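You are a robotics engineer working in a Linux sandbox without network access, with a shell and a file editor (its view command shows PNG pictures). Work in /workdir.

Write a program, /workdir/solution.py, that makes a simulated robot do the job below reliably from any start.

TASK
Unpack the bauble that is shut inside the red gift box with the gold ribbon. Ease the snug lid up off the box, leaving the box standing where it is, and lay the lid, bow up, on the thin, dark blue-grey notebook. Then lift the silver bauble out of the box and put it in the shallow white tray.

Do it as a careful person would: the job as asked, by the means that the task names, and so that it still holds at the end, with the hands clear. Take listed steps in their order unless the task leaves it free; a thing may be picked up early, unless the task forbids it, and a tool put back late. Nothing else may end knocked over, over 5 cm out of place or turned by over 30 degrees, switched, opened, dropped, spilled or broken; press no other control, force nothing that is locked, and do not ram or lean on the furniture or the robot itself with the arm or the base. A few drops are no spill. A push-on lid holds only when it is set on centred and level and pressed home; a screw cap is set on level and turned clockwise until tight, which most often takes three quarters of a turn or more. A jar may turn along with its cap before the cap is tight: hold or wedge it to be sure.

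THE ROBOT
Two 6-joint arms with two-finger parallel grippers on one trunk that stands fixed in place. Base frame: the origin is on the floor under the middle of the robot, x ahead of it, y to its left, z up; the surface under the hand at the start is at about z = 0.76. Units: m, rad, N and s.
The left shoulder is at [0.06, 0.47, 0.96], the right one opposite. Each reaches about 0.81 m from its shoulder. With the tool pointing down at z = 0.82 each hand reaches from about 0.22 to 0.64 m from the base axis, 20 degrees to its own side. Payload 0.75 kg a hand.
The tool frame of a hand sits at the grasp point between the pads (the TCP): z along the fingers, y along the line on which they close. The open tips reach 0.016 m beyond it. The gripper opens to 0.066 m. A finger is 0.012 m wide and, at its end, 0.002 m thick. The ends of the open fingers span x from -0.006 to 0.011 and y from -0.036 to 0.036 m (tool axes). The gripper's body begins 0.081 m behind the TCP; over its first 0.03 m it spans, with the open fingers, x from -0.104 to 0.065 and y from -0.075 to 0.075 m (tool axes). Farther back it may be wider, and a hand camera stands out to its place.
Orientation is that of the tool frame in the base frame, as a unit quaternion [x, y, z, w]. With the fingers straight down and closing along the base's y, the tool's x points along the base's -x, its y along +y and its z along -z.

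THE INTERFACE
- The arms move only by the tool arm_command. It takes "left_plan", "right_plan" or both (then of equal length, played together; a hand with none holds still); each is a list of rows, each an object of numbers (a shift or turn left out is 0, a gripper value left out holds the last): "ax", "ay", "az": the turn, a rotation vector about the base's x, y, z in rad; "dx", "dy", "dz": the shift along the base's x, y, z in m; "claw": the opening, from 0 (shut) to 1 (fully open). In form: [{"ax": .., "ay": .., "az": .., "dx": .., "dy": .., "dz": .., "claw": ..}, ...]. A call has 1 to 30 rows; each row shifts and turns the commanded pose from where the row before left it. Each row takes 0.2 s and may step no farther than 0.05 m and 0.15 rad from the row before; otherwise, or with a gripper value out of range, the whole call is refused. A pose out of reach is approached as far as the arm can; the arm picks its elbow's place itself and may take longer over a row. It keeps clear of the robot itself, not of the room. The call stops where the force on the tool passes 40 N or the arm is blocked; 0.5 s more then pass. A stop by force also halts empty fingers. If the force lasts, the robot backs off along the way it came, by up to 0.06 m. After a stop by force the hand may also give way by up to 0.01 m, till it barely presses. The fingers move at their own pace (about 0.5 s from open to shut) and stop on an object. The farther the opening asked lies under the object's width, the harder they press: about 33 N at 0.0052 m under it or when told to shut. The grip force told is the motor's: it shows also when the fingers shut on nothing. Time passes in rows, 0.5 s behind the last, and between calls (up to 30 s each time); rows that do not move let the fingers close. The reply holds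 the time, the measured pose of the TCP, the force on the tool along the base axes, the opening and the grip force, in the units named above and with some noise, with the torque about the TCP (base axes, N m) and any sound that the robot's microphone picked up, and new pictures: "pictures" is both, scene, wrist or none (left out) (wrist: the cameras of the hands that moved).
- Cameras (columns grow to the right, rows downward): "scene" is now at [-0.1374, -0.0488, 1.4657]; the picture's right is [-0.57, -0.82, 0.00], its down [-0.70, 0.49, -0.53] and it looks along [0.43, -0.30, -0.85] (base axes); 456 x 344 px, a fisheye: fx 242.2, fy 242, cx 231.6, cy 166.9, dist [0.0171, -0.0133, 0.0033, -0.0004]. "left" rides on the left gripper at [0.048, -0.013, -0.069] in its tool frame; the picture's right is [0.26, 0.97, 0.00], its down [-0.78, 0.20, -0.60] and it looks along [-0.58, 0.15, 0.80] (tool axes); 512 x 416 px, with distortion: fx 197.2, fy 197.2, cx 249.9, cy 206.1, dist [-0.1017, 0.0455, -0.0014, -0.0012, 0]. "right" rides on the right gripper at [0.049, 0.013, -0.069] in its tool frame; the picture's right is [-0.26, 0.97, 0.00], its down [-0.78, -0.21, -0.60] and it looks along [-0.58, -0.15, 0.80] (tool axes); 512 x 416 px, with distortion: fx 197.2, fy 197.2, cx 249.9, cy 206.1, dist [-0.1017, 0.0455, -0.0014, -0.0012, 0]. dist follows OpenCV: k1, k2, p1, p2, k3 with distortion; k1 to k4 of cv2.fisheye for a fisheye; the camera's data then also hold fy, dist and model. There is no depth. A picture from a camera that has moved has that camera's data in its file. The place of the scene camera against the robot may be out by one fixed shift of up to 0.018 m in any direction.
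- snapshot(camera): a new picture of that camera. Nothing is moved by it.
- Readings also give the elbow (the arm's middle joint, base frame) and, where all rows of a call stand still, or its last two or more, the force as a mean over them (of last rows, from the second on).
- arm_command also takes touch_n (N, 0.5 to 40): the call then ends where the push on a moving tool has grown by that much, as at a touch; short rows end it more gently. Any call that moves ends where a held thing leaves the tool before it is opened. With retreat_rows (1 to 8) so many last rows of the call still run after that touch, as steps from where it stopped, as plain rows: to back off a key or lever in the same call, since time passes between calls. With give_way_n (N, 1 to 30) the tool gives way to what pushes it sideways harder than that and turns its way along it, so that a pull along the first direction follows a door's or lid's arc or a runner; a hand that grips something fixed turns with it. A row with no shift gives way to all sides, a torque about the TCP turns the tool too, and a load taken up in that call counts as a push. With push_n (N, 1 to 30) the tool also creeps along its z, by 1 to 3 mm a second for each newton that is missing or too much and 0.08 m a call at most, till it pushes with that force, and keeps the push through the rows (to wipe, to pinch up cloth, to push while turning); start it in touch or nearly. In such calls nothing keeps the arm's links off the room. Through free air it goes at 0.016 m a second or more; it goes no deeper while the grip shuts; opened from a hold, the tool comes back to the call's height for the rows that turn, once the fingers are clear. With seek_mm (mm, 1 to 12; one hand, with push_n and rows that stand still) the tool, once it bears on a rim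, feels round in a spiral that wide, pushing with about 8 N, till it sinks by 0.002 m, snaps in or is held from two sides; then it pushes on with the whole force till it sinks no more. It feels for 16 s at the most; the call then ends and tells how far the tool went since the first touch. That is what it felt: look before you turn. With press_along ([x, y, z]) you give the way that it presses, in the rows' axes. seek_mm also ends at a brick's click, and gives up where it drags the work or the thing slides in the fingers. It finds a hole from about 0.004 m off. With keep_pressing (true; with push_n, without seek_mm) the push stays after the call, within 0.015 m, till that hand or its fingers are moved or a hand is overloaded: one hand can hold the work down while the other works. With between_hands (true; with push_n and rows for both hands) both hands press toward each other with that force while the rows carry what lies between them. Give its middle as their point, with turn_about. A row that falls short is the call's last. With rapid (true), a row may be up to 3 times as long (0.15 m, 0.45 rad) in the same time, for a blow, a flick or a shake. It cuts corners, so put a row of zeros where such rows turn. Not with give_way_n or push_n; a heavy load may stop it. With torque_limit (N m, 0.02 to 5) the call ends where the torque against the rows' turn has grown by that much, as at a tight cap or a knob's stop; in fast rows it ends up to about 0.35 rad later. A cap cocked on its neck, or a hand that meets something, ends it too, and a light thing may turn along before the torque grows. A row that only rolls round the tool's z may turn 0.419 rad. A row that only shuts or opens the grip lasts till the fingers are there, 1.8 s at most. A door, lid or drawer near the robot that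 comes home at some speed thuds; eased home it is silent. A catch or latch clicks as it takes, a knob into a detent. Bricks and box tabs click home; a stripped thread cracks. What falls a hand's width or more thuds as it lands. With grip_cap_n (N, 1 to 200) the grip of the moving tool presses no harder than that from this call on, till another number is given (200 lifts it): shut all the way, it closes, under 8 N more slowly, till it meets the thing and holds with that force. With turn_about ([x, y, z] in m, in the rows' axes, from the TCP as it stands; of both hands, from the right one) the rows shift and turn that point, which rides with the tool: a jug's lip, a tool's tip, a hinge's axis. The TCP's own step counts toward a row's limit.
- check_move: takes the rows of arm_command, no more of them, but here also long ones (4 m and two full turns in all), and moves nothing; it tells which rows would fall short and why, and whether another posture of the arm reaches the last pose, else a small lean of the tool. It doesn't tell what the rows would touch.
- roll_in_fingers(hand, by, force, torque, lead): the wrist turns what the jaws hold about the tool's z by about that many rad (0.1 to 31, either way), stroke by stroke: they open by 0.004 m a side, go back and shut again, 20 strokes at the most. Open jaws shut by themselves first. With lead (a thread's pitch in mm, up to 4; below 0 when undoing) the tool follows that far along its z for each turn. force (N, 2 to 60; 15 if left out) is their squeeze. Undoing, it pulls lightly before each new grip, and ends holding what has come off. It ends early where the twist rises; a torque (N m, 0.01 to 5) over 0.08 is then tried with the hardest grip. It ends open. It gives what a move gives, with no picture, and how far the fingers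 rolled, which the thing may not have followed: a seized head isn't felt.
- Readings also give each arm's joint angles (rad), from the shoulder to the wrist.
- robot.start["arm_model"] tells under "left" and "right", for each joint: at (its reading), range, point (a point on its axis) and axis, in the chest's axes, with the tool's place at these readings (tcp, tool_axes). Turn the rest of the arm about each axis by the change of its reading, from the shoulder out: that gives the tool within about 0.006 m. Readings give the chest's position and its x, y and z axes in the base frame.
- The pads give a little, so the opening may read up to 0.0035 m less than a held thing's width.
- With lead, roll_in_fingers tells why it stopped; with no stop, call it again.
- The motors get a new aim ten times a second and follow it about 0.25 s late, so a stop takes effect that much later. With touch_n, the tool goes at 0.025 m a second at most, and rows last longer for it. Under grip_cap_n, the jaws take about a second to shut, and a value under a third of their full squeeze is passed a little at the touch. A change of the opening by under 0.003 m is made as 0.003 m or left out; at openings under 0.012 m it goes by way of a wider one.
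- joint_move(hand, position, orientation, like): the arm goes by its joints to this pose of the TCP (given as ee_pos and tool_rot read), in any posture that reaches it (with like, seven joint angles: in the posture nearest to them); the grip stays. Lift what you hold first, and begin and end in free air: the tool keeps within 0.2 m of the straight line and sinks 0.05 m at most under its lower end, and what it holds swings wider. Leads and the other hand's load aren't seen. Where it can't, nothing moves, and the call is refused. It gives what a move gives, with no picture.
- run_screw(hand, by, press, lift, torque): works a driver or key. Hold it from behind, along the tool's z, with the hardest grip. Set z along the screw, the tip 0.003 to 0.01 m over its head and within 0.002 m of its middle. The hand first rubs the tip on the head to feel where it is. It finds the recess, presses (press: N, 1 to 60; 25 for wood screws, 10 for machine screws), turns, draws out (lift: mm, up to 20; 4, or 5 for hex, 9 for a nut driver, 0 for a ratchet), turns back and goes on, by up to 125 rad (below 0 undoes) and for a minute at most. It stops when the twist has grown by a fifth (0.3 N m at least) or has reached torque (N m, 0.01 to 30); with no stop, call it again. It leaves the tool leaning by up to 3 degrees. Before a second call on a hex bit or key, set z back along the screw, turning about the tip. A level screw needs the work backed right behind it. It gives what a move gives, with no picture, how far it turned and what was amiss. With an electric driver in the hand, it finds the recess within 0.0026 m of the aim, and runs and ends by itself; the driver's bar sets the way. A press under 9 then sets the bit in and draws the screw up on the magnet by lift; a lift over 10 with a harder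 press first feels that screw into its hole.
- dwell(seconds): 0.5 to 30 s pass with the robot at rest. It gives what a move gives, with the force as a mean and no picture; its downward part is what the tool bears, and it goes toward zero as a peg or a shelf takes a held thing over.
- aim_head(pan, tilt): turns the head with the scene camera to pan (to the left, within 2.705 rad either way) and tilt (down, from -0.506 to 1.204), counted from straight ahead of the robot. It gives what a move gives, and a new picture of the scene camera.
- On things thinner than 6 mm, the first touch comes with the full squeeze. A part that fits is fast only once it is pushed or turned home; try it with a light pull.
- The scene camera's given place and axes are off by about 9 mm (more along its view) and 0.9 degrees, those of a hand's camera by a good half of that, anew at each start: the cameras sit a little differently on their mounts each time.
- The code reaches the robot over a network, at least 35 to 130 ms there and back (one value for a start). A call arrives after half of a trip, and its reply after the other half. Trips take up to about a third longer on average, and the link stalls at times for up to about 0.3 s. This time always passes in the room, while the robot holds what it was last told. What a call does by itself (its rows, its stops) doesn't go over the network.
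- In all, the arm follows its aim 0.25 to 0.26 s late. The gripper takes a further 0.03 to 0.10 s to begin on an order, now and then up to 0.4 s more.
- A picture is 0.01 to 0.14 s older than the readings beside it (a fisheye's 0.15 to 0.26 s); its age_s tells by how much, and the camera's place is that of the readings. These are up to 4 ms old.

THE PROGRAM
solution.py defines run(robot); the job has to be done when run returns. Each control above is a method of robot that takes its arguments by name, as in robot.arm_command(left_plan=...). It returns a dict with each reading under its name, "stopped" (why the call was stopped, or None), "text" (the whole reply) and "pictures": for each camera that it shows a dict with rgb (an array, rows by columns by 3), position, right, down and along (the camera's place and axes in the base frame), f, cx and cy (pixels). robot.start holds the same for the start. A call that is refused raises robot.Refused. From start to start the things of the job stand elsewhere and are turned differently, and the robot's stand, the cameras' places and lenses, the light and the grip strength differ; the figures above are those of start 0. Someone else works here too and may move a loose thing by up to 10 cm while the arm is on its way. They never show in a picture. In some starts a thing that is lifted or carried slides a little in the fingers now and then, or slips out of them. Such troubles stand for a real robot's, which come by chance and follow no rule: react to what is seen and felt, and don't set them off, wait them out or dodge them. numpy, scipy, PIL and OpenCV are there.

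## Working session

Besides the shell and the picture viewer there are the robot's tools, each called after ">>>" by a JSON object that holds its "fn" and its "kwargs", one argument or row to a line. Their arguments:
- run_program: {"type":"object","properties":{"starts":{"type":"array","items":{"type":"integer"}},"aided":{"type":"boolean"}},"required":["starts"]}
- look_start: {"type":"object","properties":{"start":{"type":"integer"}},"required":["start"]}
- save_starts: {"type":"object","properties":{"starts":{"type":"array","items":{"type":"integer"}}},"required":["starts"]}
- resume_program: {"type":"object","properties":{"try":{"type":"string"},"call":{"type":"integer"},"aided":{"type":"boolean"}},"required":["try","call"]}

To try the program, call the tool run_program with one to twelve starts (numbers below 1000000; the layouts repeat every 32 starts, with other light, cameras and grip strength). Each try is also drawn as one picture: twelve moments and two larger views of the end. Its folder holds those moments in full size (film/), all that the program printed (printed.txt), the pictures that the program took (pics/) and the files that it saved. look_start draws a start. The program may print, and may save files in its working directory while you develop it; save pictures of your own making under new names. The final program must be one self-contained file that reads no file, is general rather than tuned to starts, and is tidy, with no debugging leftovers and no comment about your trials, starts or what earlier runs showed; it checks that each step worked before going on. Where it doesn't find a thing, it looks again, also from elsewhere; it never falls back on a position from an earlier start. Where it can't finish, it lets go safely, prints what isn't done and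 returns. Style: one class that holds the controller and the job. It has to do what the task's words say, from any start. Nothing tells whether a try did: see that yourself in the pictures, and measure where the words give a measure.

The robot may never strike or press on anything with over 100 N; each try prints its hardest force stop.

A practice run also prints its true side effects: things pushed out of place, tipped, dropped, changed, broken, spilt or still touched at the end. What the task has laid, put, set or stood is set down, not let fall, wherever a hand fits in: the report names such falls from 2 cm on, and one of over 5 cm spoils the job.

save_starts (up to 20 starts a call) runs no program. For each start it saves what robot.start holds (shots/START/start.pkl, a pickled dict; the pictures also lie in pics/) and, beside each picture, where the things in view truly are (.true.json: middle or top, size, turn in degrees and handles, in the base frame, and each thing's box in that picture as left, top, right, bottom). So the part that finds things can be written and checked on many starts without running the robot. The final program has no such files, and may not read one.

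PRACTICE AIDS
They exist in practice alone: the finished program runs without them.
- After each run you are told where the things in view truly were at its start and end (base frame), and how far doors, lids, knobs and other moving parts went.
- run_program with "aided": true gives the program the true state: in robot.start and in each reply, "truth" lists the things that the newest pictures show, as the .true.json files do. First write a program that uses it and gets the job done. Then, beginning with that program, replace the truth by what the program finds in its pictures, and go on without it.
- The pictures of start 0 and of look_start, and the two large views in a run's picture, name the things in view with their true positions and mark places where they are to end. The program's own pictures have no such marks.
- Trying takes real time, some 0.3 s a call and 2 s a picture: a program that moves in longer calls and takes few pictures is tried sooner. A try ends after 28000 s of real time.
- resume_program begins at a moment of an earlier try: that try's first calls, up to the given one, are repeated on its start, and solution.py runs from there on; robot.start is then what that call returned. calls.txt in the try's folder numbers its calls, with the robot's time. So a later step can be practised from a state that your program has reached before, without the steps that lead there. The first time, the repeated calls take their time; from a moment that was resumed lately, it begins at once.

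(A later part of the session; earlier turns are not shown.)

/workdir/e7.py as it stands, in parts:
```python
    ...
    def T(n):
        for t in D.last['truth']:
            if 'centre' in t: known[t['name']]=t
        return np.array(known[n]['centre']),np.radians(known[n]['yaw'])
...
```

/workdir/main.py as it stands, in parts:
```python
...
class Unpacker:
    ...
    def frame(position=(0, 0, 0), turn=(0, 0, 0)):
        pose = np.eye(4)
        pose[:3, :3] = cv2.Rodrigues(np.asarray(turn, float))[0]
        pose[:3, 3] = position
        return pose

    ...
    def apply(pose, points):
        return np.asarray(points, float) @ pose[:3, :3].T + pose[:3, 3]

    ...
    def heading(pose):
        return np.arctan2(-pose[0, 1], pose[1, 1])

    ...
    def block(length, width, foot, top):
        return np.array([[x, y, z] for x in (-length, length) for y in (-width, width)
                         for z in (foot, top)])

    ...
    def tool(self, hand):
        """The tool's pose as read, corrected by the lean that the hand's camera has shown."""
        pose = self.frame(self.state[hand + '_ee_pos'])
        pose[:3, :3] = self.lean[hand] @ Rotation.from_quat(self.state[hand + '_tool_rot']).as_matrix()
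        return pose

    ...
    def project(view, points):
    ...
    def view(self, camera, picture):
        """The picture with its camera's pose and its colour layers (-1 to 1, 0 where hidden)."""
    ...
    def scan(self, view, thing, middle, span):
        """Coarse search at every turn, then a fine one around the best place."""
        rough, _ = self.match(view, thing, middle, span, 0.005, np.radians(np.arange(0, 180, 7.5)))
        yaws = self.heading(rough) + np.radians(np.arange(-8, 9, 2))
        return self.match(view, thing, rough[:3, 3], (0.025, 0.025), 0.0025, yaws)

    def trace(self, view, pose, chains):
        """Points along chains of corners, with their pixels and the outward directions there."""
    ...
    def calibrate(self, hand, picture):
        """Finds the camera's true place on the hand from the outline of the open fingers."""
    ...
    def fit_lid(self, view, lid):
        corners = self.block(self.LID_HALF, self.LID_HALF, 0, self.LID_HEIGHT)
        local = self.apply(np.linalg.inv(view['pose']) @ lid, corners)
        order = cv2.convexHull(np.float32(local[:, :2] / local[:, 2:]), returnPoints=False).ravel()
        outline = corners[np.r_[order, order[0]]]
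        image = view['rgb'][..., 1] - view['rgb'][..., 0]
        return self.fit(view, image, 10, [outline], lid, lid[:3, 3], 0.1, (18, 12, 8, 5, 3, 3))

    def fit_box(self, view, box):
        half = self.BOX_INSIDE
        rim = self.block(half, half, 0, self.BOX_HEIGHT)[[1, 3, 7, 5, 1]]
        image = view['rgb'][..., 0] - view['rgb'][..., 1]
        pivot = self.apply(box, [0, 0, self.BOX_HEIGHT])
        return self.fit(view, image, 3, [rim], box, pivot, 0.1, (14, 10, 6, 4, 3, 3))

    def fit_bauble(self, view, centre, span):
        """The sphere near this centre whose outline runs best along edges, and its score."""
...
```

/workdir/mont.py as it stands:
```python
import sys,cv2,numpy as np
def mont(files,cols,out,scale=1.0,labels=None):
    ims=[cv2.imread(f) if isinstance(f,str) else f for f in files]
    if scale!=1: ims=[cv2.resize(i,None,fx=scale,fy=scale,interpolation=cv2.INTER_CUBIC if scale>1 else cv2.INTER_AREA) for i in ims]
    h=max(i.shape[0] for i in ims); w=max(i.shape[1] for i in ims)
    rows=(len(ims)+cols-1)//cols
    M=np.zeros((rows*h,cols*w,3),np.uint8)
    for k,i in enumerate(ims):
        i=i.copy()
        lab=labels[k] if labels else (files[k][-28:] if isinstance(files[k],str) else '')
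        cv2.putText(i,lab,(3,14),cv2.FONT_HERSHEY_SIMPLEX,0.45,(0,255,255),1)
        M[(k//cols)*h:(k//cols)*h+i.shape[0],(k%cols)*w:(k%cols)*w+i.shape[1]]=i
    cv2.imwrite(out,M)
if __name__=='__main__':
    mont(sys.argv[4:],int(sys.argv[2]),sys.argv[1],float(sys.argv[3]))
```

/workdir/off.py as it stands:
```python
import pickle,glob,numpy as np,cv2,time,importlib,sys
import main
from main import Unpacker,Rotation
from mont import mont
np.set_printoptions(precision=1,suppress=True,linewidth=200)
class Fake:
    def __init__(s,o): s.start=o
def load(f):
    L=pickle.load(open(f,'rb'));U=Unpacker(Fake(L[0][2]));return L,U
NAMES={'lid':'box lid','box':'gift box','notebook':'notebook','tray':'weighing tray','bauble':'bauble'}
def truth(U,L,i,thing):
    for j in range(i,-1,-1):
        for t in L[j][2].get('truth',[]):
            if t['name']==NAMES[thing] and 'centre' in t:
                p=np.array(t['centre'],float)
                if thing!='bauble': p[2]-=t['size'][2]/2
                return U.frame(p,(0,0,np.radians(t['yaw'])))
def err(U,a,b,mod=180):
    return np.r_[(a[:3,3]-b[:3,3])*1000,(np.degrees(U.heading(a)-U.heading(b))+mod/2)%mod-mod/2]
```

View /workdir/v/a.png

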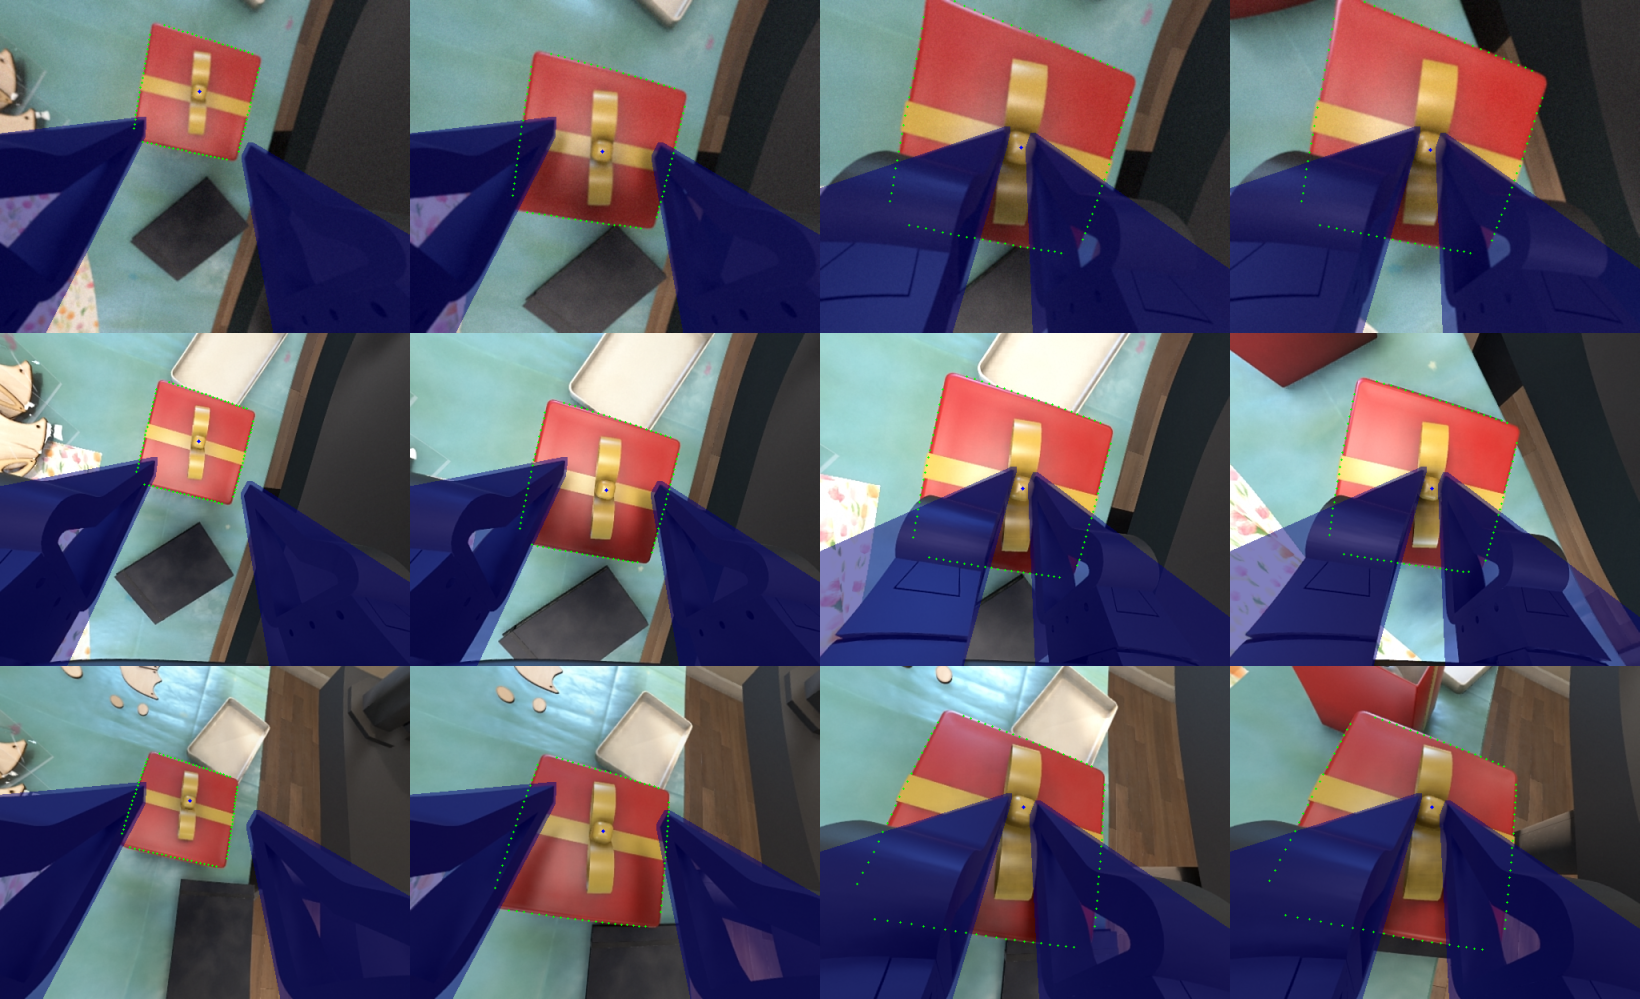

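```bash
cd /workdir && cat > o3.py <<'E'
from off import *
for f in sorted(glob.glob('runs/009*/log.pkl')+glob.glob('runs/01[01]*/log.pkl')):
    L,U=load(f);U.calibrate('left',U.state['pictures']['left'])
    i=[i for i,(n,k,o) in enumerate(L) if o.get('left_gripper_width',1)<.02][0];U.state=o=L[i][2]
    v=U.view('left',o['pictures']['left']);p,sup=U.fit_lid(v,truth(U,L,i,'lid'));p,sup=U.fit_lid(v,p);rel=np.linalg.inv(p)@U.tool('left')
    j=[j for j,(n,k,o) in enumerate(L) if j>i and o.get('left_gripper_width',0)>.03][0]
    dr=[np.linalg.norm(truth(U,L,a,'lid')[:2,3]-truth(U,L,a-1,'lid')[:2,3])*1000 for a in (j,j+1)]
    hs=[(L[a][2]['left_ee_pos'][2]-truth(U,L,a,'lid')[2,3])*1000 for a in range(i,j)]
    print(f[5:16],f'{sup:.2f} tip {(U.apply(rel,[-.006,0,.016])[2]-.029)*1000:5.1f} drag {np.array(dr)} g{o["left_grasp_force"]:.0f} dz',np.round(np.array(hs)-hs[0]).astype(int))
ims=[]
for f in sorted(glob.glob('runs/011*/log.pkl')):
    L,U=load(f);U.calibrate('right',U.state['pictures']['right']);s=f[5:16];n=0
    for i,(name,k,o) in enumerate(L):
        if i and 'right' in o.get('pictures',{}):
            U.state=o;v=U.view('right',o['pictures']['right']);T=truth(U,L,i,'box');B=truth(U,L,i,'bauble')[:3,3]
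            if n==0: p,sc=U.scan(v,'box',T[:3,3]+[.03,-.04,0],(.14,.14));s+=f' scan {sc:.2f} {err(U,p,T,90)}\n  '
            if n<2:
                p,sup=U.fit_box(v,p);tl=np.degrees(Rotation.from_matrix(p[:3,:3]@U.frame(turn=(0,0,-U.heading(p)))[:3,:3]).as_rotvec())
                s+=f' rim {sup:.2f} {tl[:2]} {err(U,p,T,90)[3]:.1f} {(U.apply(p,[0,0,.034])-B)*1000}'+'\n  '*n
            t0=time.time();c,sc=U.fit_bauble(v,U.apply(p,[0,0,.034]) if n==0 else c if n<6 else B,.036 if n in(0,9) else .012)
            s+=f' {sc:.2f}{(c-B)*1000}' if n!=1 else ''
            if n==0: s+=f' {time.time()-t0:.1f}s\n  '
            if n==5: s+=f' in tool {U.apply(np.linalg.inv(U.tool("right")),c)*1000}'
            if f[14:16] in('45','49','52') and n in(0,3,8,9):
                im=o['pictures']['right']['rgb'][:,:,::-1].copy()
                if n==0:
                    for q in U.trace(v,p,[U.block(.0635,.0635,0,.097)[[1,3,7,5,1]]])[1]: cv2.circle(im,np.int32(q.round()),1,(0,255,0),-1)
                r=c-v['pose'][:3,3];d=np.linalg.norm(r);a=np.cross(r,[0,1,0]);a/=np.linalg.norm(a);b=np.cross(r/d,a)
                for t in np.arange(0,6.28,.4): cv2.circle(im,np.int32(U.project(v,c+(a*np.cos(t)+b*np.sin(t))*.03/np.sqrt(1-(.03/d)**2)).round()),1,(0,0,255),-1)
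                ims.append(im)
            n+=1
    print(s)
mont(ims,4,'v/a.png',0.8)
E
python3 o3.py
```

```text
009_start32 0.58 tip   4.7 drag [ 0.  13.3] g22 dz [0 0 1 0 0 0 0 0 0 0 1 0 1 1 1]
009_start34 0.58 tip   2.0 drag [ 6.7 18. ] g33 dz [ 0  0  1  1  0  0  1  0  1  0 -3 -2 -3 -2 -2 -3]
009_start37 0.58 tip   2.4 drag [1. 0.] g26 dz [ 0  0  0  0  0  0  0  0  1  0 -1 -2 -2 -2 -2]
009_start41 0.57 tip   0.1 drag [6.1 1. ] g33 dz [0 1 1 0 1 0 1 1 1 1 2 2 2 2 2 2]
009_start48 0.54 tip   0.4 drag [0. 0.] g33 dz [0 1 0 0 1 0 1 0 1 0 0 1 0 1 1 1 1]
009_start52 0.58 tip   6.9 drag [0. 0.] g19 dz [ 0  0  0  0  1  0  0  1  0  1 -2 -2 -1 -2 -1 -1 -1]
010_start35 0.58 tip   1.2 drag [10.6 10. ] g32 dz [ 0 -1  1  0  1  0  0 -3 -3 -3 -4 -4 -3 -4 -3 -3 -4 -3 -3]
010_start36 0.52 tip   0.4 drag [0. 1.] g24 dz [ 0  0  0  0  0  0  0  1  0  0  0  0  0  0 -1 -1]
010_start38 0.52 tip   4.3 drag [0. 0.] g20 dz [0 0 0 0 0 0 0 5 4 3 4 4 4 4]
010_start39 0.57 tip   8.1 drag [0. 0.] g22 dz [ 0 -1 -1 -1 -1 -1 -1  2  3  3  3  3  3  2  3  2  2  2]
010_start40 0.56 tip   3.3 drag [0. 4.] g33 dz [ 0  0  0  0  0  0  0  0  0 -1  0  0  1  0  0  0  0  0]
010_start42 0.58 tip  11.2 drag [0. 0.] g31 dz [0 0 0 0 0 0 0 5 7 6 6 7 7 7]
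010_start43 0.58 tip   0.6 drag [0. 0.] g33 dz [ 0  0  0  0  0  0  0 -1 -1 -2 -1 -1 -1 -2 -2 -2]
010_start52 0.58 tip   7.5 drag [0. 0.] g20 dz [ 0  0  0  0  0  0  0 -2 -3 -2 -2 -3 -3 -2 -2 -2 -2 -1 -2]
011_start44 0.57 tip   3.0 drag [1. 0.] g33 dz [ 0  0 -1  0  0  0  0  1  0 -1  0  0  0  0 -1 -1  0]
011_start45 0.57 tip  10.8 drag [0. 0.] g29 dz [ 0  0  0  0  0  0 10 10 10  9  9  9]
011_start46 0.58 tip   2.0 drag [0. 0.] g25 dz [ 0  0  0  0  0  0 -1 -4 -3 -3 -4 -4 -3 -4 -3 -4 -3 -3 -3 -3]
011_start47 0.52 tip   0.5 drag [3.  3.6] g33 dz [ 0  1  0  0  1  0 -2 -4 -5 -5 -6 -6 -5 -6 -5 -5 -6]
011_start49 0.61 tip   4.8 drag [3.6 0. ] g26 dz [ 0  0  0  1  0  0  1  0  0  0  0  0  0  0 -1]
011_start52 0.57 tip  10.6 drag [1.4 0. ] g18 dz [ 0  0  0  0  0  0  1 -2 -2 -1 -2 -2 -1 -1 -1 -1]
011_start44 scan 0.75 [-5.   2.5  0.  -1. ]
   rim 0.71 [2.9 2.5] -2.5 [-7.1  7.  -0.6] 0.59[-6.7  5.6 -8.5] 0.1s
   rim 0.64 [2.3 2.5] -2.6 [-5.5  4.2  0.2]
   0.53[-4.1  1.6 -3.6] 0.50[-2.9  0.7 -2.6] 0.48[-2.1  1.  -2.6] 0.52[-0.6  0.  -0.7] in tool [-1.  -0.9  9.5] 0.49[-0.5  0.2  0. ] 0.48[-1.3 -0.8  0. ] 0.44[-0.8  0.  -2.6] 0.54[-2.9  2.1 -4.8]
011_start45 scan 0.76 [-2.5  0.   0.  -3. ]
   rim 0.93 [0.4 0.3] -2.4 [ 0.3  1.4 -2.8] 0.57[ -1.1  -0.5 -10.7] 0.1s
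   rim 0.79 [0.3 0.5] -2.3 [-0.2  1.  -1.9]
   0.51[-0.8 -1.3 -5.8] 0.57[-0.5 -1.1 -4.8] 0.55[-0.8 -1.3 -4.8] 0.51[-0.4  0.3 -2.1] in tool [-0.7 -1.1 12.1] 0.44[-0.5  1.1 -1.8] 0.56[-0.3  0.2 -1.8] 0.53[-0.3 -0.4 -2.6] 0.54[-1.2 -1.4 -6.7]
011_start46 scan 0.76 [-2.5 -2.5  0.  -5. ]
   rim 0.69 [ 8.7 10.8] -2.1 [-13.8   6.   10.6] 0.42[-4.2  0.6  2.7] 0.1s
   rim 0.68 [1.8 1.7] -4.9 [-3.4  2.1 -1.2]
   0.58[-2.9 -2.  -6.2] 0.53[-2.1 -2.6 -4.3] 0.50[-2.1 -3.1 -4.3] 0.54[-0.7 -3.6 -2.5] in tool [-1.4 -0.3  9.1] 0.49[-0.3 -3.3 -2.7] 0.43[-1.  -2.4 -1.8] 0.50[-0.8 -0.6 -4.2] 0.55[-2.8  2.  -5.7]
011_start47 scan 0.47 [ -37.5 -177.5    0.    12. ]
   rim 0.21 [10.5 17.8] -14.4 [ -32.5 -123.9   47.7] 0.25[ -69.7 -150.7   49.6] 0.1s
   rim 0.14 [13.5 22.2] -21.2 [ -38.1 -134.2   49. ]
   0.24[ -71.3 -140.3   48.8] 0.13[ -60.2 -127.8   49.5] 0.07[ -74.4 -145.9   48.3] 0.03[ -63.9 -137.9   48.5] in tool [-133.4  -47.9  -60.4] 0.50[-1.8  2.1 -1.8] 0.51[-1.  3.  0.] 0.52[ 0.4  1.7 -2.5] 0.61[ 0.3  2.8 -5.8]
011_start49 scan 0.75 [ 5.  12.5  0.   2. ]
   rim 0.72 [ 2.1 -4. ] 0.2 [ 9.6 16.5 -4.7] 0.65[  9.7  14.8 -10.6] 0.1s
   rim 0.69 [ 1.4 -4.8] 0.6 [ 6.8 14.8 -4. ]
   0.54[ 2.8 11.5 -7.7] 0.57[ 0.4 11.2 -6.7] 0.61[-1.1 10.5 -6.7] 0.53[-4.5 10.3 -5.7] in tool [ 8.9  2.3 14.4] 0.48[-4.  10.1 -5.5] 0.57[-2.4 11.  -5.5] 0.59[-0.7  7.2 -3.5] 0.64[ 7.   6.1 -7.8]
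011_start52 scan 0.74 [ 2.5 20.   0.   3. ]
   rim 0.82 [-0.4 -4.6] 2.4 [ 9.  16.   7.6] 0.61[ 7.9 16.8  1.9] 0.1s
   rim 0.70 [ 0.3 -4.1] 2.7 [ 5.  15.7  5.9]
   0.65[ 2.1 17.1 -0.1] 0.63[-0.2 16.4  0.9] 0.63[-2.2 15.6  0.9] 0.12[-10.4  39.5   5.1] in tool [ -1.5 -25.5  -2.4] 0.35[-6.  13.9 -2. ] 0.47[-3.4 13.6  3. ] 0.48[-1.3  6.2 -3.4] 0.61[ 4.6  4.4 -7.8]
```

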